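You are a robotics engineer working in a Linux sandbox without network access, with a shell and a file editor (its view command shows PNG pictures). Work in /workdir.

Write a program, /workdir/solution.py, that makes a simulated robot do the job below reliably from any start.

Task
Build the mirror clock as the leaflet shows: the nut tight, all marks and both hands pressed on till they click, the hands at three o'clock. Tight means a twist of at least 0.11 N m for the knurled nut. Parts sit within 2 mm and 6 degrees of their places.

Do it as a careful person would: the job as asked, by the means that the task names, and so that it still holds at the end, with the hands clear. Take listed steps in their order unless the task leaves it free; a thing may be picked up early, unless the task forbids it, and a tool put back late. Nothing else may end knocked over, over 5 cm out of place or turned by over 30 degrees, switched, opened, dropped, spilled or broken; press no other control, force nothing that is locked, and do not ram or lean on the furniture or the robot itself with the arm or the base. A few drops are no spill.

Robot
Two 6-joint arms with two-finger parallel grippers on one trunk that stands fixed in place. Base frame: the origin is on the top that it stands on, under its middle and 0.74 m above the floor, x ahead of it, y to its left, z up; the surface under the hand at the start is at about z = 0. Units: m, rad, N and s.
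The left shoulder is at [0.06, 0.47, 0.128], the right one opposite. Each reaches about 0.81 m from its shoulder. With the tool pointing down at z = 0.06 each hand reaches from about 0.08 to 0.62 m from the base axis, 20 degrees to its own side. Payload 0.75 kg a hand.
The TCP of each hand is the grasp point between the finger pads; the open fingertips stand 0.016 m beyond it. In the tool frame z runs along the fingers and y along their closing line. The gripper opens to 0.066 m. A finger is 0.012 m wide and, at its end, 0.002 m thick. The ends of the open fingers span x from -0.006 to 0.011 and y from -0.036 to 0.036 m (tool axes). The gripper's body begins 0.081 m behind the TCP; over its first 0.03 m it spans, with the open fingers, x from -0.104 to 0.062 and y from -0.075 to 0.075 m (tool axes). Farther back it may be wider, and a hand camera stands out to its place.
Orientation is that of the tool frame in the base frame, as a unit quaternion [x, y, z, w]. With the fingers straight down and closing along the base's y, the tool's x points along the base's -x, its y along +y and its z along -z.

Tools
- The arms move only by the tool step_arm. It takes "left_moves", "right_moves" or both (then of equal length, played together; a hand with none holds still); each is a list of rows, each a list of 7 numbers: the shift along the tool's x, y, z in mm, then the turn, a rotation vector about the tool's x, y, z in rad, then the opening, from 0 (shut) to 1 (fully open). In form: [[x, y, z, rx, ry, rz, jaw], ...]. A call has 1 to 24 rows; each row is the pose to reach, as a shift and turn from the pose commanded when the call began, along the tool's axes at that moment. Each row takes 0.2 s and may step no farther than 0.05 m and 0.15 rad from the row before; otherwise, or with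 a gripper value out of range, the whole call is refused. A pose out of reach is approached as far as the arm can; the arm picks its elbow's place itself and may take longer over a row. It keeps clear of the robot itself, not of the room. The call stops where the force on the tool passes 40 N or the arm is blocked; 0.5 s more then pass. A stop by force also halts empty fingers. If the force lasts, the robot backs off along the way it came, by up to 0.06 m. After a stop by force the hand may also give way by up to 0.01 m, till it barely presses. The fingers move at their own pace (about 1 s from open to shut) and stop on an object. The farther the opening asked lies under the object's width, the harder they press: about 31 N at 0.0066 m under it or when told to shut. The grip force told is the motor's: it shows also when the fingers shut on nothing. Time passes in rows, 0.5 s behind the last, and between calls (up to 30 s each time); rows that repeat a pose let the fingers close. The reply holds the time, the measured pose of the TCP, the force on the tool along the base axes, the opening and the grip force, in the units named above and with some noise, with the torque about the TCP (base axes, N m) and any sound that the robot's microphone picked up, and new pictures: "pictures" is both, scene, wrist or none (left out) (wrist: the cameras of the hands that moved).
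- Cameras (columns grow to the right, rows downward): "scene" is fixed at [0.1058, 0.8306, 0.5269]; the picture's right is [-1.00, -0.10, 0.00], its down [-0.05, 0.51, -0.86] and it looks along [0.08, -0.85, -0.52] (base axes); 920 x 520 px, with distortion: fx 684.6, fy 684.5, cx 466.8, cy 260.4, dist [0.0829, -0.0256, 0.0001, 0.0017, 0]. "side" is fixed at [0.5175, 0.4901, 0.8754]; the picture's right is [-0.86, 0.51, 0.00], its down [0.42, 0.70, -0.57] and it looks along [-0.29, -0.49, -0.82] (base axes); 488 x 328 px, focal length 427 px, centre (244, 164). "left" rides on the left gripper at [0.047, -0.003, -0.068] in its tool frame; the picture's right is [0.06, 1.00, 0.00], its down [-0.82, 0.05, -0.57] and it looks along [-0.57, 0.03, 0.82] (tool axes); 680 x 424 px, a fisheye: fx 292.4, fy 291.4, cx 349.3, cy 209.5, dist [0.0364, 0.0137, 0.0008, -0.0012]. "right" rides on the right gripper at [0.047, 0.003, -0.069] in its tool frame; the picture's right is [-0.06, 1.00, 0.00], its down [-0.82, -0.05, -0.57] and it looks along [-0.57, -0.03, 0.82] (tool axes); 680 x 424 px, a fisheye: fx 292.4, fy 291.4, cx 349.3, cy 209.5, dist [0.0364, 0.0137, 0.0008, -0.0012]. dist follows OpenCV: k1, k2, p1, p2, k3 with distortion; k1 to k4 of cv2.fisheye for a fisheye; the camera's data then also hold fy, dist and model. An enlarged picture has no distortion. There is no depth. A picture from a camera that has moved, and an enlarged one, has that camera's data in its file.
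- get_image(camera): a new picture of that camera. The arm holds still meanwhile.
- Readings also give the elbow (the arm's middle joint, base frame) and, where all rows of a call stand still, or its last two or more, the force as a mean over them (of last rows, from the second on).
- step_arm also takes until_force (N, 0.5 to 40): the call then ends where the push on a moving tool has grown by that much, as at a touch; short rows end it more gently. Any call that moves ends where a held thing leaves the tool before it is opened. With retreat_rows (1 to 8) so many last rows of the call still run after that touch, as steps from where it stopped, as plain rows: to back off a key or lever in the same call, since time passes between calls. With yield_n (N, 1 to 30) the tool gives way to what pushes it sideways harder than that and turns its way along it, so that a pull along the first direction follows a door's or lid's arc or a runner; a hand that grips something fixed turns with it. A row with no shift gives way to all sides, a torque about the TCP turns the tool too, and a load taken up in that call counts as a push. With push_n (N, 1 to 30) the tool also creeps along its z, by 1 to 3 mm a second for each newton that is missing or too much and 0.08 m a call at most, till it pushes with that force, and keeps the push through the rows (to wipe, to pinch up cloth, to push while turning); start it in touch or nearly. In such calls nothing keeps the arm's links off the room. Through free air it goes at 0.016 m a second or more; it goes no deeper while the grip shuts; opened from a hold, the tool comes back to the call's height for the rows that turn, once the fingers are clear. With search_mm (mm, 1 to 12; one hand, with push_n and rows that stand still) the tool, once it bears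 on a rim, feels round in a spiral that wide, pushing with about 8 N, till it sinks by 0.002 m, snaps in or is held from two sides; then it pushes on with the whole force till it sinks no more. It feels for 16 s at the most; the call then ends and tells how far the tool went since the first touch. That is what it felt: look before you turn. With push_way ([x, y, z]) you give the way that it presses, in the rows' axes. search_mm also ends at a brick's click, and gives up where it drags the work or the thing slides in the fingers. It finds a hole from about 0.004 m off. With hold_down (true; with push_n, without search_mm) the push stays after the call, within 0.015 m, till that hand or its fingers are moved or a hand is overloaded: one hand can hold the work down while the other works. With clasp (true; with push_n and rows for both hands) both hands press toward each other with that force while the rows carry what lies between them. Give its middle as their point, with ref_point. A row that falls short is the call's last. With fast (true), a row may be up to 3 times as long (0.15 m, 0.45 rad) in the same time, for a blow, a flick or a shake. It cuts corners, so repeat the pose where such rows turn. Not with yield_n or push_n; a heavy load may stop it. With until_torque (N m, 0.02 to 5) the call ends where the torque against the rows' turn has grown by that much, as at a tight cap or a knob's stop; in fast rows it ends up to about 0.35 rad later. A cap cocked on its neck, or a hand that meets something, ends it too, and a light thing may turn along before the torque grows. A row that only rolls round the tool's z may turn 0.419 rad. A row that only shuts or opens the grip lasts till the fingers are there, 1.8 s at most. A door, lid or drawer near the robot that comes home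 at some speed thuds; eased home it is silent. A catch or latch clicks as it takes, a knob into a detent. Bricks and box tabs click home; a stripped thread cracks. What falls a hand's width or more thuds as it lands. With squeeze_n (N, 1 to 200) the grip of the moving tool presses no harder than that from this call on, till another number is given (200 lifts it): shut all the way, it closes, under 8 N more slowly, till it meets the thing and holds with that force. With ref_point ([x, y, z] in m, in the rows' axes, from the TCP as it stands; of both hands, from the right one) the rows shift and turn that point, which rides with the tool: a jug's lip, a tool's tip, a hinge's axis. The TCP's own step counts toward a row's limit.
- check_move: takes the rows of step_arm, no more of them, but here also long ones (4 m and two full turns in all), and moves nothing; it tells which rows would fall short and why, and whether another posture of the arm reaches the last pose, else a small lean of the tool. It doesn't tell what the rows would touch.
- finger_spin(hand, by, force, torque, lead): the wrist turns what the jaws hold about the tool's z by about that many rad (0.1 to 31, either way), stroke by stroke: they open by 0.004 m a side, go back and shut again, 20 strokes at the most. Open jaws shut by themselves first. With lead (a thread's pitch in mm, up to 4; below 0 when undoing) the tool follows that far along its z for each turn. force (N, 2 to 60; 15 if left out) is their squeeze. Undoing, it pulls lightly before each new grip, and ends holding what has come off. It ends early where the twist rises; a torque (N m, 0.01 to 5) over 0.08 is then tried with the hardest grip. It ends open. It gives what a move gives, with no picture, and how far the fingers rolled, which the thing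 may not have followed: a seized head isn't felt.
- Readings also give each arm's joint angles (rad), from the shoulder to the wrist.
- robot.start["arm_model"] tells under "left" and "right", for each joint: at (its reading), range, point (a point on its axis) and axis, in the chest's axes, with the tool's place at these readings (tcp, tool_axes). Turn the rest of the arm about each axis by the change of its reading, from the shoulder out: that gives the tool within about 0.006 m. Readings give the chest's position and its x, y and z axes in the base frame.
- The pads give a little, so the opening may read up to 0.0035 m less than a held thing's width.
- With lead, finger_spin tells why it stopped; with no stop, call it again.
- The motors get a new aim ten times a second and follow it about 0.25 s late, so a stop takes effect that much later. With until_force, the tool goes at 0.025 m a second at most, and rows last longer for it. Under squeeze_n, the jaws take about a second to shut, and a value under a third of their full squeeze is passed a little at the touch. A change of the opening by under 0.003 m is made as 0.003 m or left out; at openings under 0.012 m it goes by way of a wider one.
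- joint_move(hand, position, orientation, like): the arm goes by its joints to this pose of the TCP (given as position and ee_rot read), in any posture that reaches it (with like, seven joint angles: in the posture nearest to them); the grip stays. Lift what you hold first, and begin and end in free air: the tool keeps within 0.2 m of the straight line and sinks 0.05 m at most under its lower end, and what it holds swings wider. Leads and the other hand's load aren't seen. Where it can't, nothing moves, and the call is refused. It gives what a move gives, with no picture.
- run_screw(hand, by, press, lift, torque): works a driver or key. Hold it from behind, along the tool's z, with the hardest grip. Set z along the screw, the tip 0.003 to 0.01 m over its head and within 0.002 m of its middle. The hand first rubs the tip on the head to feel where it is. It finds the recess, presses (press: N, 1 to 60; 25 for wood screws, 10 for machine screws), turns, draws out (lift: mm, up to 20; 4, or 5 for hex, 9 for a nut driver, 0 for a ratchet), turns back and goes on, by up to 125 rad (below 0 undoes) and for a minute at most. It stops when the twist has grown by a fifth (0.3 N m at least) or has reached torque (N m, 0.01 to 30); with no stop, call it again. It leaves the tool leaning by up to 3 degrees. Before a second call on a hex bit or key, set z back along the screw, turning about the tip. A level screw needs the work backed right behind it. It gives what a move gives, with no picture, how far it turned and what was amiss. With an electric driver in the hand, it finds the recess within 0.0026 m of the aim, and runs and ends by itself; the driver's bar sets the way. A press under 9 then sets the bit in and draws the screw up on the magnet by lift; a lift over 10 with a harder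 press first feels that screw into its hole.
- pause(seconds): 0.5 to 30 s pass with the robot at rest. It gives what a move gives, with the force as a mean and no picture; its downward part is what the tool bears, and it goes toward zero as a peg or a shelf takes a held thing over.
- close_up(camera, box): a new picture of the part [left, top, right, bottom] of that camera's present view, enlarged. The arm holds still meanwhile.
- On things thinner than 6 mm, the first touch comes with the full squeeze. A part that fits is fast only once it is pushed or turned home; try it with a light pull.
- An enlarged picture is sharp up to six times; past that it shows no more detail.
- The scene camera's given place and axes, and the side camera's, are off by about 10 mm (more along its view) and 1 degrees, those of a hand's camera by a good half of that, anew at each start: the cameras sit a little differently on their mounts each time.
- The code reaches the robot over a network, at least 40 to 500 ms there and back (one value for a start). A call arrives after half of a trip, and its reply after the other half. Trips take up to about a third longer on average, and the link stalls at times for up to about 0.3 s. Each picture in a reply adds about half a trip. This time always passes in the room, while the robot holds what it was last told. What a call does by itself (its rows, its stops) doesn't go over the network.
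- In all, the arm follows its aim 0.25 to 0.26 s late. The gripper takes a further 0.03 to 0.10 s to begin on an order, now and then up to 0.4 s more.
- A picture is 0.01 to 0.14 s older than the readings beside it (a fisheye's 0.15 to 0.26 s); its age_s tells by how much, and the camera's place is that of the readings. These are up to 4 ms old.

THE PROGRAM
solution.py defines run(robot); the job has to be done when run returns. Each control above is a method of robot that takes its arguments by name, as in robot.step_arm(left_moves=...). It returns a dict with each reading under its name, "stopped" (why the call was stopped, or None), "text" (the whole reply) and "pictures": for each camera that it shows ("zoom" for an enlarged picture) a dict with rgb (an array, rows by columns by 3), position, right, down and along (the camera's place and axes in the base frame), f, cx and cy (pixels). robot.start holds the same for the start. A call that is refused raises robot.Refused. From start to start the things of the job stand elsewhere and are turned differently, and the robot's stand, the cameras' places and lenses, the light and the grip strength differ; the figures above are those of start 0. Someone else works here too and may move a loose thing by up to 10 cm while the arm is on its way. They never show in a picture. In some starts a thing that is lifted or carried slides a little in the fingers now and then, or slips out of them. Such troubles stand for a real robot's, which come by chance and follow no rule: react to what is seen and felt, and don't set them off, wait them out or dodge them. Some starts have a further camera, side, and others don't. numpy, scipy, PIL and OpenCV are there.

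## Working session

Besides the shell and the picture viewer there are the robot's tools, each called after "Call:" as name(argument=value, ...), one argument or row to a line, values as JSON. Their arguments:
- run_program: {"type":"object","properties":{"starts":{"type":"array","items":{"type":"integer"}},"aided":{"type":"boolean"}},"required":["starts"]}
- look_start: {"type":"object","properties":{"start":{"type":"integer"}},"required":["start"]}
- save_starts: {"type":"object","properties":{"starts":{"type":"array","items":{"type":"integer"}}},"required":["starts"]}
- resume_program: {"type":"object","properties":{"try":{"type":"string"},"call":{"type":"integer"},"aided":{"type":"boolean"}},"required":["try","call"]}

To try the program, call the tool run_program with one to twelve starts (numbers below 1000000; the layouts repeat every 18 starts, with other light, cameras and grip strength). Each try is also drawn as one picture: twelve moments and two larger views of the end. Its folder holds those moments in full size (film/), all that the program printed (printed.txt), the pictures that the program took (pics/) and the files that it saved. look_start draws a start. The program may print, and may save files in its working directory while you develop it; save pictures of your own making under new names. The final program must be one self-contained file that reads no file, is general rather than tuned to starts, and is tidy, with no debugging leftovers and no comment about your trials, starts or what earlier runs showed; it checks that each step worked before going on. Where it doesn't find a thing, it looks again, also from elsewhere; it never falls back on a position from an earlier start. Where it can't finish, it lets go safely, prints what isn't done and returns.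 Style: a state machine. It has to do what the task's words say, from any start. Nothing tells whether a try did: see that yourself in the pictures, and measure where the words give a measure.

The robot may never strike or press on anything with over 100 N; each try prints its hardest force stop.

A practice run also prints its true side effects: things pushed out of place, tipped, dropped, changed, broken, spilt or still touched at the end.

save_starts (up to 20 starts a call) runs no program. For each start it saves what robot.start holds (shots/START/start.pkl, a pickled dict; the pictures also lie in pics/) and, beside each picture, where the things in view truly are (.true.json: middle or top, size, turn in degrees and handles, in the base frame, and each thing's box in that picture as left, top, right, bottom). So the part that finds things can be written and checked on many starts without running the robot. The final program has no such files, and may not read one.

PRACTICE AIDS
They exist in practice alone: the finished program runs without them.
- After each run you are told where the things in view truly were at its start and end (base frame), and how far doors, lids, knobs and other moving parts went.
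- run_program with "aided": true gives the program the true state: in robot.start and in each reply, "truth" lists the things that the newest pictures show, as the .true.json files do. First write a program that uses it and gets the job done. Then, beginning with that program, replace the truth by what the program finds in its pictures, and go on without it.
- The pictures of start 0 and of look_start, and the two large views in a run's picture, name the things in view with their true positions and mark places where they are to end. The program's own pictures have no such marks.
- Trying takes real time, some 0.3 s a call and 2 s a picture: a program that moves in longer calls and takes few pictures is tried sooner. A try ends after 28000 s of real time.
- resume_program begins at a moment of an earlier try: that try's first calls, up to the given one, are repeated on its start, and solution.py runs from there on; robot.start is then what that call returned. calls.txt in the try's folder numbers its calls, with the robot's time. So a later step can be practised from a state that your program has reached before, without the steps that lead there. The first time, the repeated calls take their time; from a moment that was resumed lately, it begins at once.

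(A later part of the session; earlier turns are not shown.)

View /workdir/my/all_scene_0.jpg

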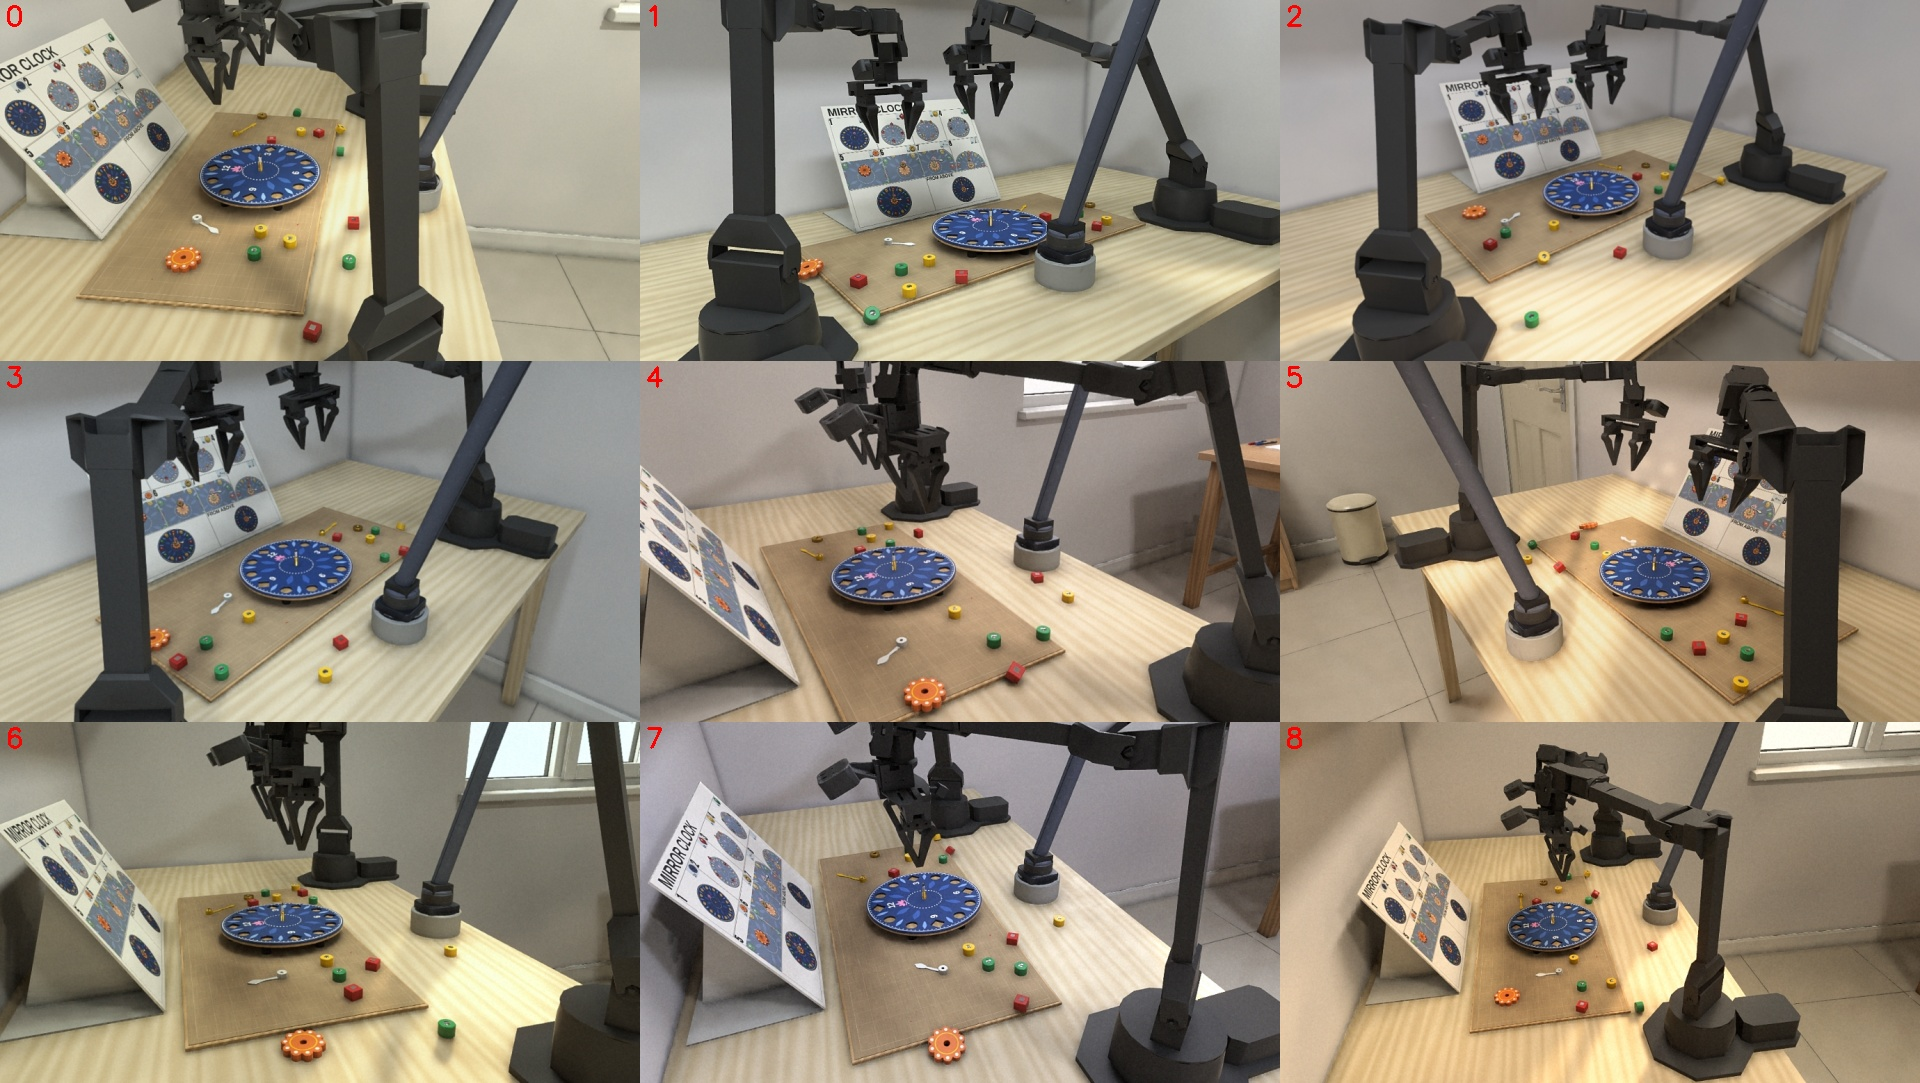

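View /workdir/my/all_scene_1.jpg

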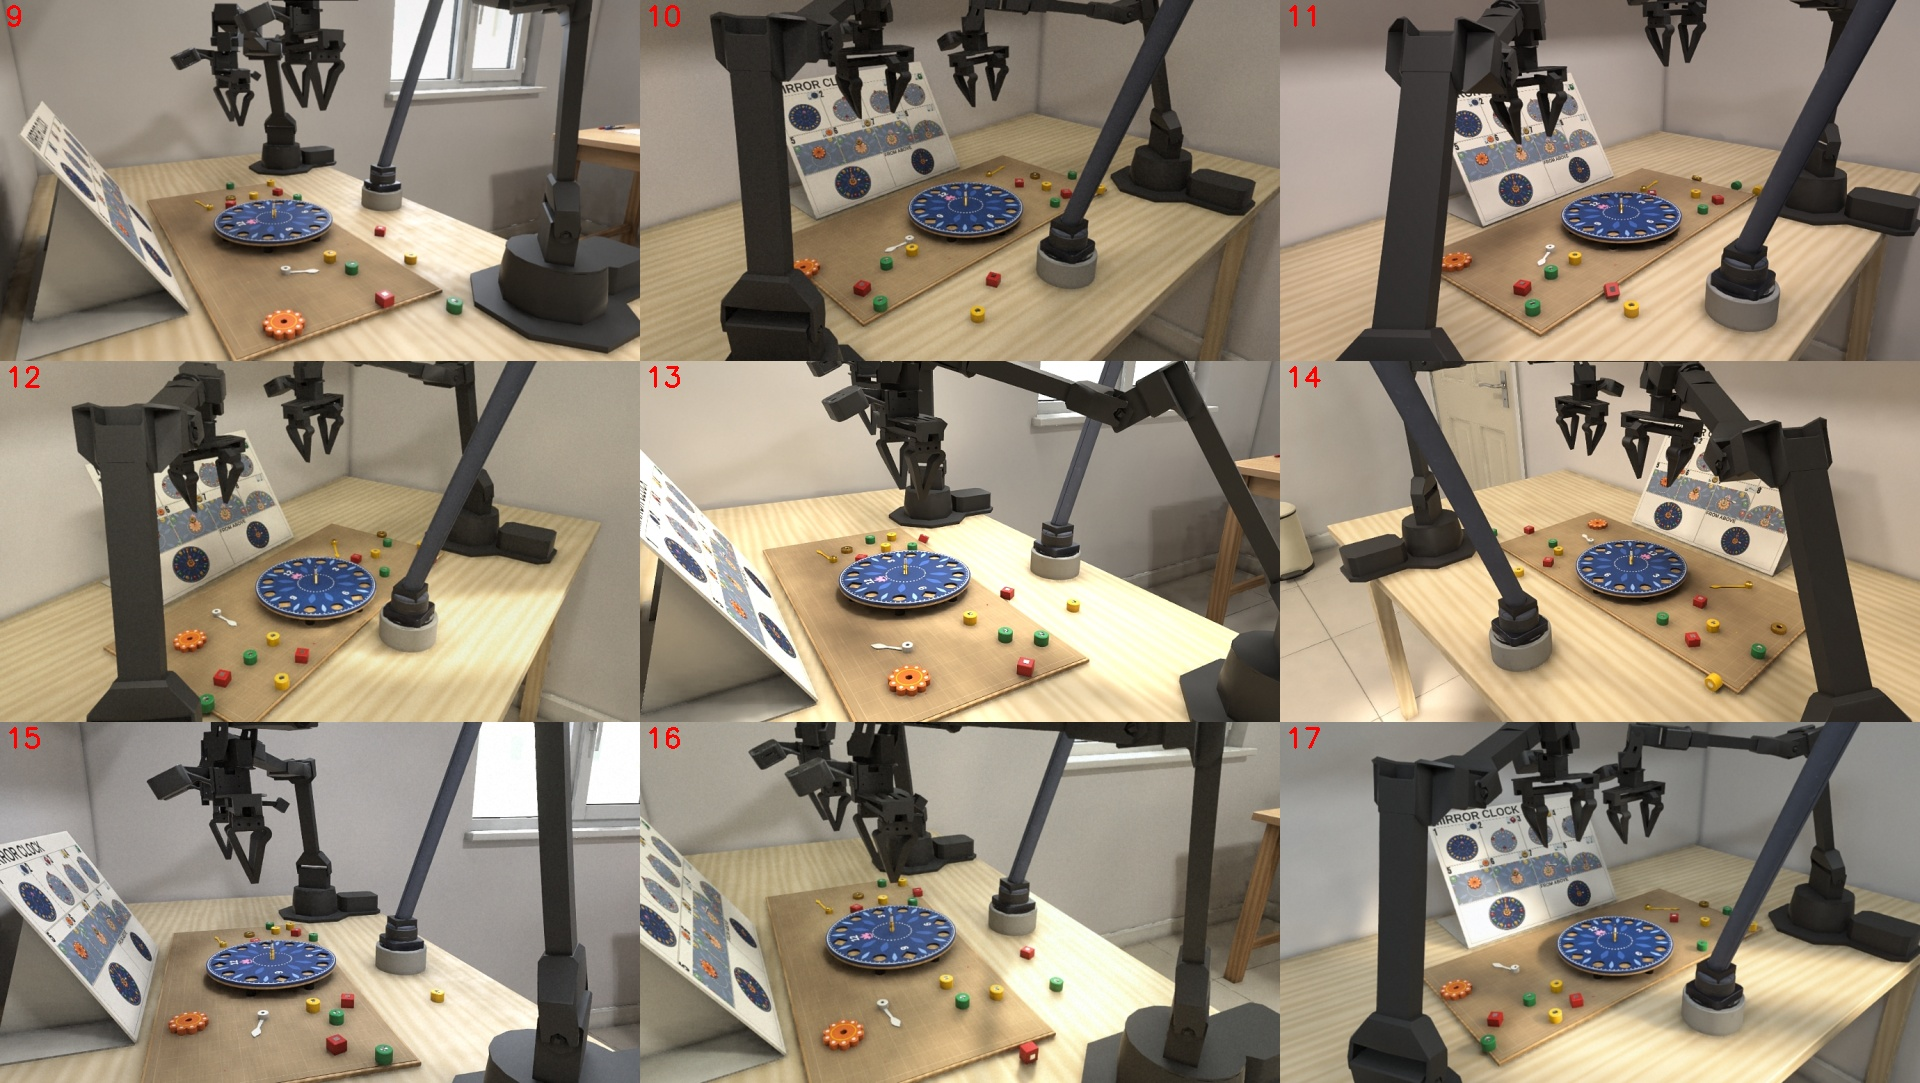

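```bash
cd /workdir; python3 -c "
import json,glob
for s in range(18):
    T={}
    for f in glob.glob(f'shots/{s}/pics/*.true.json'):
        for t in json.load(open(f))['things']:
            T[(t['name'],tuple(t['centre']))]=t
    print('---',s,len(T))
    for k in sorted(T):
        t=T[k]; print('  ',t['name'].ljust(18),t['centre'],'yaw',t['yaw'],'tilt',t['tilt'],t['foot_top_z'], {kk:v for kk,v in t.items() if kk not in ('name','centre','yaw','tilt','foot_top_z','box','size')} or '')
"
cat > solution.py <<'E'
def run(robot):
    r=robot.close_up(camera='right',box=[320,235,500,424])
    print(r['text'])
    r=robot.close_up(camera='right',box=[370,240,450,305])
    r=robot.close_up(camera='left',box=[240,220,320,290])
    r=robot.close_up(camera='left',box=[190,280,360,424])
    r=robot.close_up(camera='scene',box=[0,20,250,340])
    r=robot.close_up(camera='scene',box=[0,50,130,200])
    r=robot.close_up(camera='scene',box=[100,30,220,150])
    r=robot.close_up(camera='scene',box=[50,140,230,270])
    r=robot.close_up(camera='scene',box=[120,220,220,310])
    r=robot.close_up(camera='scene',box=[280,190,470,310])
    r=robot.close_up(camera='scene',box=[230,300,430,400])
    print({k:(v.shape if k=='rgb' else v) for k,v in r['pictures']['zoom'].items()})
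E
```

```text
--- 0 16
   centre rosette     [0.378, 0.243, 0.013] yaw -49.0 tilt 0 [0.008, 0.018] 
   green round mark   [0.117, 0.213, 0.008] yaw 60.0 tilt 0 [0.0, 0.016] 
   green round mark   [0.157, -0.161, 0.011] yaw -91.0 tilt 90 [-0.002, 0.024] 
   green round mark   [0.27, 0.22, 0.016] yaw 46.0 tilt 0 [0.008, 0.024] 
   green round mark   [0.287, -0.365, 0.011] yaw -179.0 tilt 90 [-0.002, 0.024] 
   hour hand          [0.372, 0.149, 0.013] yaw 147.0 tilt 0 [0.008, 0.018] 
   knurled nut        [0.374, -0.329, 0.013] yaw 102.0 tilt 0 [0.008, 0.017] 
   minute hand        [0.399, -0.248, 0.015] yaw 155.0 tilt 0 [0.008, 0.021] 
   red diamond mark   [0.115, 0.106, 0.008] yaw -130.0 tilt 0 [0.0, 0.016] 
   red diamond mark   [0.158, 0.359, 0.008] yaw -61.0 tilt 0 [0.0, 0.016] 
   red diamond mark   [0.215, -0.24, 0.016] yaw 12.0 tilt 0 [0.008, 0.024] 
   red diamond mark   [0.32, -0.182, 0.016] yaw -39.0 tilt 0 [0.008, 0.024] 
   yellow round mark  [0.165, -0.278, 0.012] yaw -74.0 tilt 29 [-0.002, 0.025] 
   yellow round mark  [0.218, 0.183, 0.016] yaw 1.0 tilt 0 [0.008, 0.024] 
   yellow round mark  [0.259, -0.241, 0.016] yaw -152.0 tilt 0 [0.008, 0.024] 
   yellow round mark  [0.272, 0.162, 0.016] yaw 29.0 tilt 0 [0.008, 0.024] 
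--- 1 16
   centre rosette     [0.285, 0.342, 0.011] yaw 59.0 tilt 13 [-0.002, 0.023] 
   green round mark   [0.067, 0.326, 0.012] yaw -46.0 tilt 35 [-0.003, 0.028] 
   green round mark   [0.118, -0.18, 0.016] yaw -22.0 tilt 0 [0.008, 0.024] 
   green round mark   [0.17, 0.22, 0.016] yaw 46.0 tilt 0 [0.008, 0.024] 
   green round mark   [0.193, -0.264, 0.016] yaw -115.0 tilt 0 [0.008, 0.024] 
   hour hand          [0.293, 0.155, 0.013] yaw -135.0 tilt 0 [0.008, 0.018] 
   knurled nut        [0.229, -0.348, 0.013] yaw 86.0 tilt 0 [0.008, 0.017] 
   minute hand        [0.308, -0.191, 0.015] yaw -147.0 tilt 0 [0.008, 0.021] 
   red diamond mark   [0.084, 0.155, 0.016] yaw -171.0 tilt 0 [0.008, 0.024] 
   red diamond mark   [0.11, -0.225, 0.016] yaw -14.0 tilt 0 [0.008, 0.024] 
   red diamond mark   [0.173, 0.297, 0.016] yaw -23.0 tilt 0 [0.008, 0.024] 
   red diamond mark   [0.22, -0.182, 0.016] yaw -39.0 tilt 0 [0.008, 0.024] 
   yellow round mark  [0.093, 0.249, 0.016] yaw 128.0 tilt 0 [0.008, 0.024] 
   yellow round mark  [0.121, -0.271, 0.016] yaw 161.0 tilt 0 [0.008, 0.024] 
   yellow round mark  [0.165, -0.214, 0.016] yaw 111.0 tilt 0 [0.008, 0.024] 
   yellow round mark  [0.172, 0.162, 0.016] yaw 29.0 tilt 0 [0.008, 0.024] 
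--- 2 16
   centre rosette     [0.375, 0.244, 0.013] yaw -153.0 tilt 0 [0.008, 0.018] 
   green round mark   [-0.007, 0.322, 0.008] yaw 106.0 tilt 0 [0.0, 0.016] 
   green round mark   [0.172, -0.161, 0.016] yaw -154.0 tilt 0 [0.008, 0.024] 
   green round mark   [0.24, 0.236, 0.016] yaw 86.0 tilt 0 [0.008, 0.024] 
   green round mark   [0.251, -0.309, 0.016] yaw -4.0 tilt 0 [0.008, 0.024] 
   hour hand          [0.297, 0.193, 0.013] yaw -65.0 tilt 0 [0.008, 0.018] 
   knurled nut        [0.318, -0.265, 0.013] yaw 115.0 tilt 0 [0.008, 0.017] 
   minute hand        [0.388, -0.183, 0.015] yaw -75.0 tilt 0 [0.008, 0.021] 
   red diamond mark   [0.037, 0.097, 0.008] yaw -117.0 tilt 0 [0.0, 0.016] 
   red diamond mark   [0.165, -0.24, 0.016] yaw 12.0 tilt 0 [0.008, 0.024] 
   red diamond mark   [0.22, 0.28, 0.016] yaw 63.0 tilt 0 [0.008, 0.024] 
   red diamond mark   [0.27, -0.182, 0.016] yaw -39.0 tilt 0 [0.008, 0.024] 
   yellow round mark  [0.106, -0.338, 0.011] yaw -86.0 tilt 90 [-0.004, 0.026] 
   yellow round mark  [0.115, 0.223, 0.012] yaw 101.0 tilt 29 [-0.002, 0.025] 
   yellow round mark  [0.198, 0.143, 0.016] yaw 57.0 tilt 0 [0.008, 0.024] 
   yellow round mark  [0.222, -0.242, 0.016] yaw -73.0 tilt 0 [0.008, 0.024] 
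--- 3 16
   centre rosette     [0.306, 0.305, 0.013] yaw -141.0 tilt 0 [0.008, 0.018] 
   green round mark   [0.145, -0.185, 0.016] yaw 174.0 tilt 0 [0.008, 0.024] 
   green round mark   [0.15, 0.287, 0.016] yaw 140.0 tilt 0 [0.008, 0.024] 
   green round mark   [0.225, 0.257, 0.016] yaw -64.0 tilt 0 [0.008, 0.024] 
   green round mark   [0.238, -0.29, 0.016] yaw 42.0 tilt 0 [0.008, 0.024] 
   hour hand          [0.299, 0.163, 0.013] yaw 106.0 tilt 0 [0.008, 0.018] 
   knurled nut        [0.285, -0.28, 0.013] yaw -90.0 tilt 0 [0.008, 0.017] 
   minute hand        [0.346, -0.235, 0.015] yaw -170.0 tilt 0 [0.008, 0.021] 
   red diamond mark   [0.052, 0.108, 0.008] yaw 30.0 tilt 0 [0.0, 0.016] 
   red diamond mark   [0.127, -0.239, 0.016] yaw 63.0 tilt 0 [0.008, 0.024] 
   red diamond mark   [0.223, 0.314, 0.016] yaw -40.0 tilt 0 [0.008, 0.024] 
   red diamond mark   [0.292, -0.2, 0.016] yaw 155.0 tilt 0 [0.008, 0.024] 
   yellow round mark  [0.024, 0.186, 0.008] yaw -64.0 tilt 0 [0.0, 0.016] 
   yellow round mark  [0.205, -0.36, 0.012] yaw 115.0 tilt 28 [-0.002, 0.026] 
   yellow round mark  [0.222, -0.242, 0.016] yaw -73.0 tilt 0 [0.008, 0.024] 
   yellow round mark  [0.222, 0.162, 0.016] yaw 29.0 tilt 0 [0.008, 0.024] 
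--- 4 16
   centre rosette     [0.403, 0.262, 0.013] yaw 17.0 tilt 0 [0.008, 0.018] 
   green round mark   [0.185, 0.239, 0.016] yaw -43.0 tilt 0 [0.008, 0.024] 
   green round mark   [0.246, -0.235, 0.016] yaw -163.0 tilt 0 [0.008, 0.024] 
   green round mark   [0.262, 0.215, 0.016] yaw -163.0 tilt 0 [0.008, 0.024] 
   green round mark   [0.274, -0.352, 0.016] yaw -56.0 tilt 0 [0.008, 0.024] 
   hour hand          [0.404, 0.152, 0.013] yaw 29.0 tilt 0 [0.008, 0.018] 
   knurled nut        [0.381, -0.365, 0.013] yaw -31.0 tilt 0 [0.008, 0.017] 
   minute hand        [0.415, -0.286, 0.015] yaw -164.0 tilt 0 [0.008, 0.021] 
   red diamond mark   [0.057, 0.071, 0.008] yaw -61.0 tilt 0 [0.0, 0.016] 
   red diamond mark   [0.154, -0.277, 0.01] yaw 100.0 tilt 90 [-0.01, 0.03] 
   red diamond mark   [0.277, 0.288, 0.013] yaw 74.0 tilt 27 [-0.002, 0.028] 
   red diamond mark   [0.32, -0.232, 0.016] yaw -39.0 tilt 0 [0.008, 0.024] 
   yellow round mark  [0.06, 0.162, 0.008] yaw 127.0 tilt 0 [0.0, 0.016] 
   yellow round mark  [0.202, -0.351, 0.016] yaw -22.0 tilt 0 [0.008, 0.024] 
   yellow round mark  [0.272, -0.292, 0.016] yaw -73.0 tilt 0 [0.008, 0.024] 
   yellow round mark  [0.272, 0.112, 0.016] yaw 29.0 tilt 0 [0.008, 0.024] 
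--- 5 16
   centre rosette     [0.352, 0.383, 0.012] yaw -26.0 tilt 17 [-0.003, 0.027] 
   green round mark   [0.166, 0.358, 0.012] yaw -150.0 tilt 29 [-0.002, 0.026] 
   green round mark   [0.196, -0.13, 0.016] yaw 65.0 tilt 0 [0.008, 0.024] 
   green round mark   [0.271, -0.244, 0.016] yaw -137.0 tilt 0 [0.008, 0.024] 
   green round mark   [0.29, 0.253, 0.016] yaw 34.0 tilt 0 [0.008, 0.024] 
   hour hand          [0.385, 0.239, 0.013] yaw 89.0 tilt 0 [0.008, 0.018] 
   knurled nut        [0.32, -0.308, 0.009] yaw 164.0 tilt 25 [-0.001, 0.02] 
   minute hand        [0.414, -0.163, 0.015] yaw -161.0 tilt 0 [0.008, 0.021] 
   red diamond mark   [0.164, 0.21, 0.011] yaw -48.0 tilt 27 [-0.005, 0.028] 
   red diamond mark   [0.215, -0.19, 0.016] yaw 12.0 tilt 0 [0.008, 0.024] 
   red diamond mark   [0.28, 0.334, 0.016] yaw -4.0 tilt 0 [0.008, 0.024] 
   red diamond mark   [0.339, -0.174, 0.016] yaw -97.0 tilt 0 [0.008, 0.024] 
   yellow round mark  [0.121, 0.293, 0.008] yaw -74.0 tilt 0 [0.0, 0.016] 
   yellow round mark  [0.205, -0.286, 0.016] yaw 0.0 tilt 0 [0.008, 0.024] 
   yellow round mark  [0.272, -0.192, 0.016] yaw -73.0 tilt 0 [0.008, 0.024] 
   yellow round mark  [0.284, 0.189, 0.016] yaw -8.0 tilt 0 [0.008, 0.024] 
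--- 6 16
   centre rosette     [0.368, 0.317, 0.005] yaw -2.0 tilt 0 [0.0, 0.01] 
   green round mark   [0.186, 0.342, 0.008] yaw 118.0 tilt 0 [0.0, 0.016] 
   green round mark   [0.193, -0.239, 0.016] yaw 61.0 tilt 0 [0.008, 0.024] 
   green round mark   [0.27, 0.17, 0.016] yaw 46.0 tilt 0 [0.008, 0.024] 
   green round mark   [0.29, -0.343, 0.016] yaw 90.0 tilt 0 [0.008, 0.024] 
   hour hand          [0.378, 0.136, 0.013] yaw 6.0 tilt 0 [0.008, 0.018] 
   knurled nut        [0.335, -0.33, 0.013] yaw -90.0 tilt 0 [0.008, 0.017] 
   minute hand        [0.41, -0.257, 0.015] yaw 126.0 tilt 0 [0.008, 0.021] 
   red diamond mark   [0.199, -0.314, 0.016] yaw 66.0 tilt 0 [0.008, 0.024] 
   red diamond mark   [0.204, 0.149, 0.016] yaw 91.0 tilt 0 [0.008, 0.024] 
   red diamond mark   [0.27, 0.23, 0.016] yaw 63.0 tilt 0 [0.008, 0.024] 
   red diamond mark   [0.335, -0.262, 0.016] yaw -25.0 tilt 0 [0.008, 0.024] 
   yellow round mark  [0.041, 0.123, 0.008] yaw 36.0 tilt 0 [0.0, 0.016] 
   yellow round mark  [0.203, -0.372, 0.016] yaw 21.0 tilt 0 [0.008, 0.024] 
   yellow round mark  [0.272, -0.292, 0.016] yaw -73.0 tilt 0 [0.008, 0.024] 
   yellow round mark  [0.272, 0.112, 0.016] yaw 29.0 tilt 0 [0.008, 0.024] 
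--- 7 16
   centre rosette     [0.324, 0.349, 0.01] yaw 21.0 tilt 11 [-0.002, 0.021] 
   green round mark   [0.155, -0.213, 0.016] yaw 20.0 tilt 0 [0.008, 0.024] 
   green round mark   [0.156, 0.243, 0.016] yaw 133.0 tilt 0 [0.008, 0.024] 
   green round mark   [0.204, 0.213, 0.016] yaw 71.0 tilt 0 [0.008, 0.024] 
   green round mark   [0.224, -0.302, 0.016] yaw -56.0 tilt 0 [0.008, 0.024] 
   hour hand          [0.3, 0.18, 0.013] yaw -41.0 tilt 0 [0.008, 0.018] 
   knurled nut        [0.313, -0.312, 0.013] yaw -155.0 tilt 0 [0.008, 0.017] 
   minute hand        [0.388, -0.211, 0.015] yaw -135.0 tilt 0 [0.008, 0.021] 
   red diamond mark   [0.12, -0.261, 0.014] yaw 96.0 tilt 38 [-0.002, 0.03] 
   red diamond mark   [0.133, 0.16, 0.016] yaw -169.0 tilt 0 [0.008, 0.024] 
   red diamond mark   [0.191, 0.317, 0.016] yaw -87.0 tilt 0 [0.008, 0.024] 
   red diamond mark   [0.288, -0.185, 0.016] yaw -97.0 tilt 0 [0.008, 0.024] 
   yellow round mark  [0.015, 0.129, 0.008] yaw 120.0 tilt 0 [0.0, 0.016] 
   yellow round mark  [0.129, -0.359, 0.012] yaw -100.0 tilt 31 [-0.002, 0.026] 
   yellow round mark  [0.222, 0.162, 0.016] yaw 29.0 tilt 0 [0.008, 0.024] 
   yellow round mark  [0.234, -0.254, 0.016] yaw 22.0 tilt 0 [0.008, 0.024] 
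--- 8 16
   centre rosette     [0.431, 0.294, 0.013] yaw -27.0 tilt 0 [0.008, 0.018] 
   green round mark   [0.156, 0.375, 0.011] yaw -87.0 tilt 90 [-0.002, 0.024] 
   green round mark   [0.19, -0.106, 0.016] yaw -157.0 tilt 0 [0.008, 0.024] 
   green round mark   [0.231, -0.281, 0.016] yaw 12.0 tilt 0 [0.008, 0.024] 
   green round mark   [0.267, 0.291, 0.016] yaw -32.0 tilt 0 [0.008, 0.024] 
   hour hand          [0.335, 0.225, 0.013] yaw -1.0 tilt 0 [0.008, 0.018] 
   knurled nut        [0.313, -0.256, 0.013] yaw 106.0 tilt 0 [0.008, 0.017] 
   minute hand        [0.389, -0.141, 0.015] yaw -1.0 tilt 0 [0.008, 0.021] 
   red diamond mark   [0.065, 0.154, 0.008] yaw 163.0 tilt 0 [0.0, 0.016] 
   red diamond mark   [0.163, -0.151, 0.012] yaw 29.0 tilt 32 [-0.006, 0.029] 
   red diamond mark   [0.276, 0.359, 0.016] yaw -77.0 tilt 0 [0.008, 0.024] 
   red diamond mark   [0.343, -0.122, 0.016] yaw -179.0 tilt 0 [0.008, 0.024] 
   yellow round mark  [0.165, -0.303, 0.012] yaw 156.0 tilt 28 [-0.002, 0.026] 
   yellow round mark  [0.2, 0.293, 0.016] yaw -13.0 tilt 0 [0.008, 0.024] 
   yellow round mark  [0.272, -0.192, 0.016] yaw -73.0 tilt 0 [0.008, 0.024] 
   yellow round mark  [0.272, 0.187, 0.016] yaw 98.0 tilt 0 [0.008, 0.024] 
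--- 9 16
   centre rosette     [0.429, 0.35, 0.013] yaw 175.0 tilt 0 [0.008, 0.018] 
   green round mark   [0.182, -0.107, 0.016] yaw 85.0 tilt 0 [0.008, 0.024] 
   green round mark   [0.195, 0.421, 0.008] yaw 166.0 tilt 0 [0.0, 0.016] 
   green round mark   [0.27, 0.27, 0.016] yaw 46.0 tilt 0 [0.008, 0.024] 
   green round mark   [0.295, -0.293, 0.016] yaw 138.0 tilt 0 [0.008, 0.024] 
   hour hand          [0.344, 0.229, 0.013] yaw 157.0 tilt 0 [0.008, 0.018] 
   knurled nut        [0.325, -0.195, 0.013] yaw 17.0 tilt 0 [0.008, 0.017] 
   minute hand        [0.396, -0.185, 0.015] yaw -170.0 tilt 0 [0.008, 0.021] 
   red diamond mark   [0.12, 0.152, 0.008] yaw 176.0 tilt 0 [0.0, 0.016] 
   red diamond mark   [0.205, -0.177, 0.016] yaw -14.0 tilt 0 [0.008, 0.024] 
   red diamond mark   [0.28, 0.37, 0.016] yaw -132.0 tilt 0 [0.008, 0.024] 
   red diamond mark   [0.344, -0.136, 0.016] yaw -83.0 tilt 0 [0.008, 0.024] 
   yellow round mark  [0.149, 0.277, 0.008] yaw -122.0 tilt 0 [0.0, 0.016] 
   yellow round mark  [0.187, -0.266, 0.016] yaw -119.0 tilt 0 [0.008, 0.024] 
   yellow round mark  [0.271, -0.178, 0.016] yaw 83.0 tilt 0 [0.008, 0.024] 
   yellow round mark  [0.28, 0.217, 0.016] yaw 83.0 tilt 0 [0.008, 0.024] 
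--- 10 16
   centre rosette     [0.311, 0.328, 0.013] yaw 13.0 tilt 0 [0.008, 0.018] 
   green round mark   [0.136, 0.291, 0.016] yaw -76.0 tilt 0 [0.008, 0.024] 
   green round mark   [0.156, -0.185, 0.016] yaw 61.0 tilt 0 [0.008, 0.024] 
   green round mark   [0.218, -0.342, 0.016] yaw 86.0 tilt 0 [0.008, 0.024] 
   green round mark   [0.22, 0.22, 0.016] yaw 46.0 tilt 0 [0.008, 0.024] 
   hour hand          [0.261, 0.162, 0.013] yaw 87.0 tilt 0 [0.008, 0.018] 
   knurled nut        [0.285, -0.28, 0.013] yaw -90.0 tilt 0 [0.008, 0.017] 
   minute hand        [0.381, -0.241, 0.015] yaw -168.0 tilt 0 [0.008, 0.021] 
   red diamond mark   [0.064, 0.115, 0.008] yaw -113.0 tilt 0 [0.0, 0.016] 
   red diamond mark   [0.165, -0.24, 0.016] yaw 12.0 tilt 0 [0.008, 0.024] 
   red diamond mark   [0.189, 0.289, 0.016] yaw 65.0 tilt 0 [0.008, 0.024] 
   red diamond mark   [0.28, -0.212, 0.016] yaw -90.0 tilt 0 [0.008, 0.024] 
   yellow round mark  [0.021, 0.196, 0.008] yaw 86.0 tilt 0 [0.0, 0.016] 
   yellow round mark  [0.126, -0.317, 0.016] yaw -103.0 tilt 0 [0.008, 0.024] 
   yellow round mark  [0.222, -0.242, 0.016] yaw -73.0 tilt 0 [0.008, 0.024] 
   yellow round mark  [0.222, 0.162, 0.016] yaw 29.0 tilt 0 [0.008, 0.024] 
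--- 11 16
   centre rosette     [0.427, 0.195, 0.013] yaw -176.0 tilt 0 [0.008, 0.018] 
   green round mark   [0.213, -0.27, 0.016] yaw 97.0 tilt 0 [0.008, 0.024] 
   green round mark   [0.218, 0.205, 0.016] yaw 152.0 tilt 0 [0.008, 0.024] 
   green round mark   [0.232, -0.467, 0.011] yaw 177.0 tilt 90 [-0.004, 0.026] 
   green round mark   [0.27, 0.12, 0.016] yaw 46.0 tilt 0 [0.008, 0.024] 
   hour hand          [0.325, 0.081, 0.013] yaw 117.0 tilt 0 [0.008, 0.018] 
   knurled nut        [0.334, -0.453, 0.011] yaw -72.0 tilt 37 [-0.002, 0.024] 
   minute hand        [0.396, -0.335, 0.015] yaw -170.0 tilt 0 [0.008, 0.021] 
   red diamond mark   [0.164, 0.095, 0.012] yaw -160.0 tilt 42 [-0.007, 0.031] 
   red diamond mark   [0.215, -0.34, 0.016] yaw 12.0 tilt 0 [0.008, 0.024] 
   red diamond mark   [0.27, 0.18, 0.016] yaw 63.0 tilt 0 [0.008, 0.024] 
   red diamond mark   [0.348, -0.274, 0.016] yaw -6.0 tilt 0 [0.008, 0.024] 
   yellow round mark  [0.115, 0.109, 0.008] yaw 101.0 tilt 0 [0.0, 0.016] 
   yellow round mark  [0.177, -0.465, 0.011] yaw -173.0 tilt 90 [-0.002, 0.024] 
   yellow round mark  [0.272, -0.342, 0.016] yaw -73.0 tilt 0 [0.008, 0.024] 
   yellow round mark  [0.272, 0.062, 0.016] yaw 29.0 tilt 0 [0.008, 0.024] 
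--- 12 16
   centre rosette     [0.289, 0.242, 0.013] yaw -156.0 tilt 0 [0.008, 0.018] 
   green round mark   [0.135, -0.162, 0.016] yaw -161.0 tilt 0 [0.008, 0.024] 
   green round mark   [0.15, 0.329, 0.016] yaw 48.0 tilt 0 [0.008, 0.024] 
   green round mark   [0.17, 0.22, 0.016] yaw 46.0 tilt 0 [0.008, 0.024] 
   green round mark   [0.204, -0.302, 0.016] yaw 37.0 tilt 0 [0.008, 0.024] 
   hour hand          [0.292, 0.159, 0.013] yaw 175.0 tilt 0 [0.008, 0.018] 
   knurled nut        [0.245, -0.347, 0.013] yaw -174.0 tilt 0 [0.008, 0.017] 
   minute hand        [0.294, -0.207, 0.015] yaw 41.0 tilt 0 [0.008, 0.021] 
   red diamond mark   [0.078, -0.273, 0.016] yaw -139.0 tilt 0 [0.008, 0.024] 
   red diamond mark   [0.104, 0.169, 0.016] yaw -18.0 tilt 0 [0.008, 0.024] 
   red diamond mark   [0.17, 0.28, 0.016] yaw 63.0 tilt 0 [0.008, 0.024] 
   red diamond mark   [0.22, -0.182, 0.016] yaw -39.0 tilt 0 [0.008, 0.024] 
   yellow round mark  [0.091, 0.235, 0.016] yaw -153.0 tilt 0 [0.008, 0.024] 
   yellow round mark  [0.127, -0.332, 0.016] yaw -167.0 tilt 0 [0.008, 0.024] 
   yellow round mark  [0.172, 0.162, 0.016] yaw 29.0 tilt 0 [0.008, 0.024] 
   yellow round mark  [0.197, -0.231, 0.016] yaw -20.0 tilt 0 [0.008, 0.024] 
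--- 13 16
   centre rosette     [0.421, 0.207, 0.013] yaw 165.0 tilt 0 [0.008, 0.018] 
   green round mark   [0.211, 0.216, 0.016] yaw -8.0 tilt 0 [0.008, 0.024] 
   green round mark   [0.218, -0.23, 0.016] yaw -22.0 tilt 0 [0.008, 0.024] 
   green round mark   [0.252, 0.182, 0.016] yaw -79.0 tilt 0 [0.008, 0.024] 
   green round mark   [0.283, -0.323, 0.016] yaw -78.0 tilt 0 [0.008, 0.024] 
   hour hand          [0.41, 0.12, 0.013] yaw -42.0 tilt 0 [0.008, 0.018] 
   knurled nut        [0.348, -0.293, 0.013] yaw 54.0 tilt 0 [0.008, 0.017] 
   minute hand        [0.396, -0.285, 0.015] yaw -170.0 tilt 0 [0.008, 0.021] 
   red diamond mark   [0.158, 0.054, 0.008] yaw -105.0 tilt 0 [0.0, 0.016] 
   red diamond mark   [0.167, -0.277, 0.013] yaw 5.0 tilt 28 [-0.001, 0.027] 
   red diamond mark   [0.275, 0.262, 0.016] yaw 175.0 tilt 0 [0.008, 0.024] 
   red diamond mark   [0.341, -0.215, 0.016] yaw 94.0 tilt 0 [0.008, 0.024] 
   yellow round mark  [0.086, 0.149, 0.008] yaw -173.0 tilt 0 [0.0, 0.016] 
   yellow round mark  [0.232, -0.317, 0.016] yaw -38.0 tilt 0 [0.008, 0.024] 
   yellow round mark  [0.271, -0.256, 0.016] yaw -11.0 tilt 0 [0.008, 0.024] 
   yellow round mark  [0.272, 0.112, 0.016] yaw 29.0 tilt 0 [0.008, 0.024] 
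--- 14 16
   centre rosette     [0.437, 0.287, 0.013] yaw -27.0 tilt 0 [0.008, 0.018] 
   green round mark   [0.203, 0.444, 0.008] yaw 9.0 tilt 0 [0.0, 0.016] 
   green round mark   [0.224, -0.118, 0.016] yaw -105.0 tilt 0 [0.008, 0.024] 
   green round mark   [0.269, -0.279, 0.016] yaw 116.0 tilt 0 [0.008, 0.024] 
   green round mark   [0.27, 0.27, 0.016] yaw 46.0 tilt 0 [0.008, 0.024] 
   hour hand          [0.358, 0.241, 0.013] yaw 70.0 tilt 0 [0.008, 0.018] 
   knurled nut        [0.355, -0.271, 0.013] yaw 104.0 tilt 0 [0.008, 0.017] 
   minute hand        [0.422, -0.137, 0.015] yaw 48.0 tilt 0 [0.008, 0.021] 
   red diamond mark   [0.203, 0.199, 0.016] yaw -100.0 tilt 0 [0.008, 0.024] 
   red diamond mark   [0.215, -0.19, 0.016] yaw 12.0 tilt 0 [0.008, 0.024] 
   red diamond mark   [0.274, 0.379, 0.016] yaw -125.0 tilt 0 [0.008, 0.024] 
   red diamond mark   [0.32, -0.132, 0.016] yaw -39.0 tilt 0 [0.008, 0.024] 
   yellow round mark  [0.136, 0.219, 0.008] yaw 27.0 tilt 0 [0.0, 0.016] 
   yellow round mark  [0.162, -0.266, 0.011] yaw 90.0 tilt 90 [0.0, 0.022] 
   yellow round mark  [0.254, 0.227, 0.016] yaw 161.0 tilt 0 [0.008, 0.024] 
   yellow round mark  [0.272, -0.192, 0.016] yaw -73.0 tilt 0 [0.008, 0.024] 
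--- 15 16
   centre rosette     [0.405, 0.161, 0.013] yaw -23.0 tilt 0 [0.008, 0.018] 
   green round mark   [0.134, -0.19, 0.016] yaw -116.0 tilt 0 [0.008, 0.024] 
   green round mark   [0.17, 0.317, 0.016] yaw -91.0 tilt 0 [0.008, 0.024] 
   green round mark   [0.198, 0.208, 0.016] yaw 4.0 tilt 0 [0.008, 0.024] 
   green round mark   [0.217, -0.317, 0.016] yaw -165.0 tilt 0 [0.008, 0.024] 
   hour hand          [0.308, 0.191, 0.013] yaw 70.0 tilt 0 [0.008, 0.018] 
   knurled nut        [0.275, -0.264, 0.013] yaw -49.0 tilt 0 [0.008, 0.017] 
   minute hand        [0.346, -0.235, 0.015] yaw -170.0 tilt 0 [0.008, 0.021] 
   red diamond mark   [0.165, -0.24, 0.016] yaw 12.0 tilt 0 [0.008, 0.024] 
   red diamond mark   [0.165, 0.16, 0.016] yaw 114.0 tilt 0 [0.008, 0.024] 
   red diamond mark   [0.22, 0.28, 0.016] yaw 63.0 tilt 0 [0.008, 0.024] 
   red diamond mark   [0.27, -0.182, 0.016] yaw -39.0 tilt 0 [0.008, 0.024] 
   yellow round mark  [0.009, 0.163, 0.008] yaw -157.0 tilt 0 [0.0, 0.016] 
   yellow round mark  [0.168, -0.3, 0.016] yaw -5.0 tilt 0 [0.008, 0.024] 
   yellow round mark  [0.21, -0.271, 0.016] yaw -169.0 tilt 0 [0.008, 0.024] 
   yellow round mark  [0.222, 0.162, 0.016] yaw 29.0 tilt 0 [0.008, 0.024] 
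--- 16 16
   centre rosette     [0.399, 0.217, 0.013] yaw 97.0 tilt 0 [0.008, 0.018] 
   green round mark   [0.054, 0.232, 0.008] yaw 148.0 tilt 0 [0.0, 0.016] 
   green round mark   [0.163, -0.164, 0.016] yaw 7.0 tilt 0 [0.008, 0.024] 
   green round mark   [0.192, -0.306, 0.016] yaw -130.0 tilt 0 [0.008, 0.024] 
   green round mark   [0.22, 0.22, 0.016] yaw 46.0 tilt 0 [0.008, 0.024] 
   hour hand          [0.328, 0.198, 0.013] yaw 99.0 tilt 0 [0.008, 0.018] 
   knurled nut        [0.263, -0.257, 0.013] yaw 14.0 tilt 0 [0.008, 0.017] 
   minute hand        [0.346, -0.235, 0.015] yaw -170.0 tilt 0 [0.008, 0.021] 
   red diamond mark   [0.041, 0.124, 0.008] yaw 72.0 tilt 0 [0.0, 0.016] 
   red diamond mark   [0.132, -0.215, 0.016] yaw 40.0 tilt 0 [0.008, 0.024] 
   red diamond mark   [0.185, 0.351, 0.01] yaw 3.0 tilt 90 [-0.01, 0.03] 
   red diamond mark   [0.286, -0.177, 0.016] yaw 71.0 tilt 0 [0.008, 0.024] 
   yellow round mark  [0.145, -0.291, 0.016] yaw 123.0 tilt 0 [0.008, 0.024] 
   yellow round mark  [0.162, 0.222, 0.016] yaw 97.0 tilt 0 [0.008, 0.024] 
   yellow round mark  [0.22, -0.204, 0.016] yaw 18.0 tilt 0 [0.008, 0.024] 
   yellow round mark  [0.222, 0.162, 0.016] yaw 29.0 tilt 0 [0.008, 0.024] 
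--- 17 16
   centre rosette     [0.336, 0.301, 0.013] yaw -122.0 tilt 0 [0.008, 0.018] 
   green round mark   [0.149, -0.159, 0.016] yaw 59.0 tilt 0 [0.008, 0.024] 
   green round mark   [0.165, 0.325, 0.016] yaw 94.0 tilt 0 [0.008, 0.024] 
   green round mark   [0.22, 0.22, 0.016] yaw 46.0 tilt 0 [0.008, 0.024] 
   green round mark   [0.224, -0.347, 0.016] yaw 157.0 tilt 0 [0.008, 0.024] 
   hour hand          [0.351, 0.195, 0.013] yaw 22.0 tilt 0 [0.008, 0.018] 
   knurled nut        [0.292, -0.343, 0.013] yaw -7.0 tilt 0 [0.008, 0.017] 
   minute hand        [0.346, -0.245, 0.015] yaw 138.0 tilt 0 [0.008, 0.021] 
   red diamond mark   [0.145, -0.241, 0.016] yaw -176.0 tilt 0 [0.008, 0.024] 
   red diamond mark   [0.165, 0.16, 0.016] yaw 114.0 tilt 0 [0.008, 0.024] 
   red diamond mark   [0.21, 0.29, 0.016] yaw 88.0 tilt 0 [0.008, 0.024] 
   red diamond mark   [0.281, -0.218, 0.016] yaw -92.0 tilt 0 [0.008, 0.024] 
   yellow round mark  [0.137, -0.319, 0.016] yaw -121.0 tilt 0 [0.008, 0.024] 
   yellow round mark  [0.153, 0.212, 0.016] yaw 154.0 tilt 0 [0.008, 0.024] 
   yellow round mark  [0.219, -0.256, 0.016] yaw -154.0 tilt 0 [0.008, 0.024] 
   yellow round mark  [0.222, 0.162, 0.016] yaw 29.0 tilt 0 [0.008, 0.024] 
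```

Call:
run_program(
  starts=[0],
)

```text
start 0: the program ran to its end; ended at 3 s after 11 calls; force stops 0; side effects: none; picture: runs/002_start0/film.png
truly, at the start (base frame, m): centre rosette middle [0.378, 0.243, 0.013], turned -49.0 degrees; yellow round mark middle [0.259, -0.241, 0.016], turned -152.0 degrees; green round mark middle [0.287, -0.365, 0.011], turned -179.0 degrees; red diamond mark middle [0.32, -0.182, 0.016], turned -39.0 degrees; green round mark middle [0.157, -0.161, 0.011], turned -91.0 degrees; yellow round mark middle [0.165, -0.278, 0.012], turned -74.0 degrees; red diamond mark middle [0.215, -0.24, 0.016], turned 12.0 degrees; yellow round mark middle [0.272, 0.162, 0.016], turned 29.0 degrees; green round mark middle [0.27, 0.22, 0.016], turned 46.0 degrees; red diamond mark middle [0.158, 0.359, 0.008], turned -61.0 degrees; green round mark middle [0.117, 0.213, 0.008], turned 60.0 degrees; yellow round mark middle [0.218, 0.183, 0.016], turned 1.0 degrees; red diamond mark middle [0.115, 0.106, 0.008], turned -130.0 degrees; knurled nut middle [0.374, -0.329, 0.013], turned 102.0 degrees; hour hand middle [0.372, 0.149, 0.013], turned 147.0 degrees; minute hand middle [0.399, -0.248, 0.015], turned 155.0 degrees
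truly, at the end (base frame, m): centre rosette middle [0.378, 0.243, 0.013], turned -49.0 degrees; yellow round mark middle [0.259, -0.241, 0.016], turned -152.0 degrees; green round mark middle [0.287, -0.365, 0.011], turned -179.0 degrees; red diamond mark middle [0.32, -0.182, 0.016], turned -39.0 degrees; green round mark middle [0.157, -0.161, 0.011], turned -91.0 degrees; yellow round mark middle [0.165, -0.278, 0.012], turned -74.0 degrees; red diamond mark middle [0.215, -0.24, 0.016], turned 12.0 degrees; yellow round mark middle [0.272, 0.162, 0.016], turned 29.0 degrees; green round mark middle [0.27, 0.22, 0.016], turned 46.0 degrees; red diamond mark middle [0.158, 0.359, 0.008], turned -61.0 degrees; green round mark middle [0.117, 0.213, 0.008], turned 60.0 degrees; yellow round mark middle [0.218, 0.183, 0.016], turned 1.0 degrees; red diamond mark middle [0.115, 0.106, 0.008], turned -130.0 degrees; knurled nut middle [0.374, -0.329, 0.013], turned 102.0 degrees; hour hand middle [0.372, 0.149, 0.013], turned 147.0 degrees; minute hand middle [0.399, -0.248, 0.015], turned 155.0 degrees
2.65 times; it has an f, cx and cy of its own
{'position': array([0.1058, 0.8306, 0.5269]), 'right': array([-0.9954, -0.096 ,  0.    ]), 'down': array([-0.0496,  0.5139, -0.8564]), 'along': array([ 0.0822, -0.8525, -0.5163]), 'f': 3177.8, 'cx': 1090.3, 'cy': -155.4, 'age_s': 0.112, 'rgb': (518, 920, 3)}
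```

```bash
cd /workdir; ls runs/002_start0 runs/002_start0/*/; cat runs/002_start0/printed.txt runs/002_start0/calls.txt
```

```text
runs/002_start0:
calls.txt
film
film.png
pics
printed.txt
solution.py

runs/002_start0/film/:
00_0s.png
01_0s.png
02_0s.png
03_0s.png
04_0s.png
05_0s.png
06_3s.png
07_3s.png
08_3s.png
09_3s.png
10_3s.png
11_3s.png

runs/002_start0/pics/:
000_left.json
000_left.png
000_right.json
000_right.png
000_scene.json
000_scene.png
000_side.json
000_side.png
001_zoom.json
001_zoom.png
002_zoom.json
002_zoom.png
003_zoom.json
003_zoom.png
004_zoom.json
004_zoom.png
005_zoom.json
005_zoom.png
006_zoom.json
006_zoom.png
007_zoom.json
007_zoom.png
008_zoom.json
008_zoom.png
009_zoom.json
009_zoom.png
010_zoom.json
010_zoom.png
011_zoom.json
011_zoom.png
2.65 times; it has an f, cx and cy of its own
{'position': array([0.1058, 0.8306, 0.5269]), 'right': array([-0.9954, -0.096 ,  0.    ]), 'down': array([-0.0496,  0.5139, -0.8564]), 'along': array([ 0.0822, -0.8525, -0.5163]), 'f': 3177.8, 'cx': 1090.3, 'cy': -155.4, 'age_s': 0.112, 'rgb': (518, 920, 3)}
1 0.1 s close_up
2 0.4 s close_up
3 0.6 s close_up
4 1.0 s close_up
5 1.2 s close_up
6 1.5 s close_up
7 1.7 s close_up
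8 2.0 s close_up
9 2.2 s close_up
10 2.5 s close_up
11 2.7 s close_up
```

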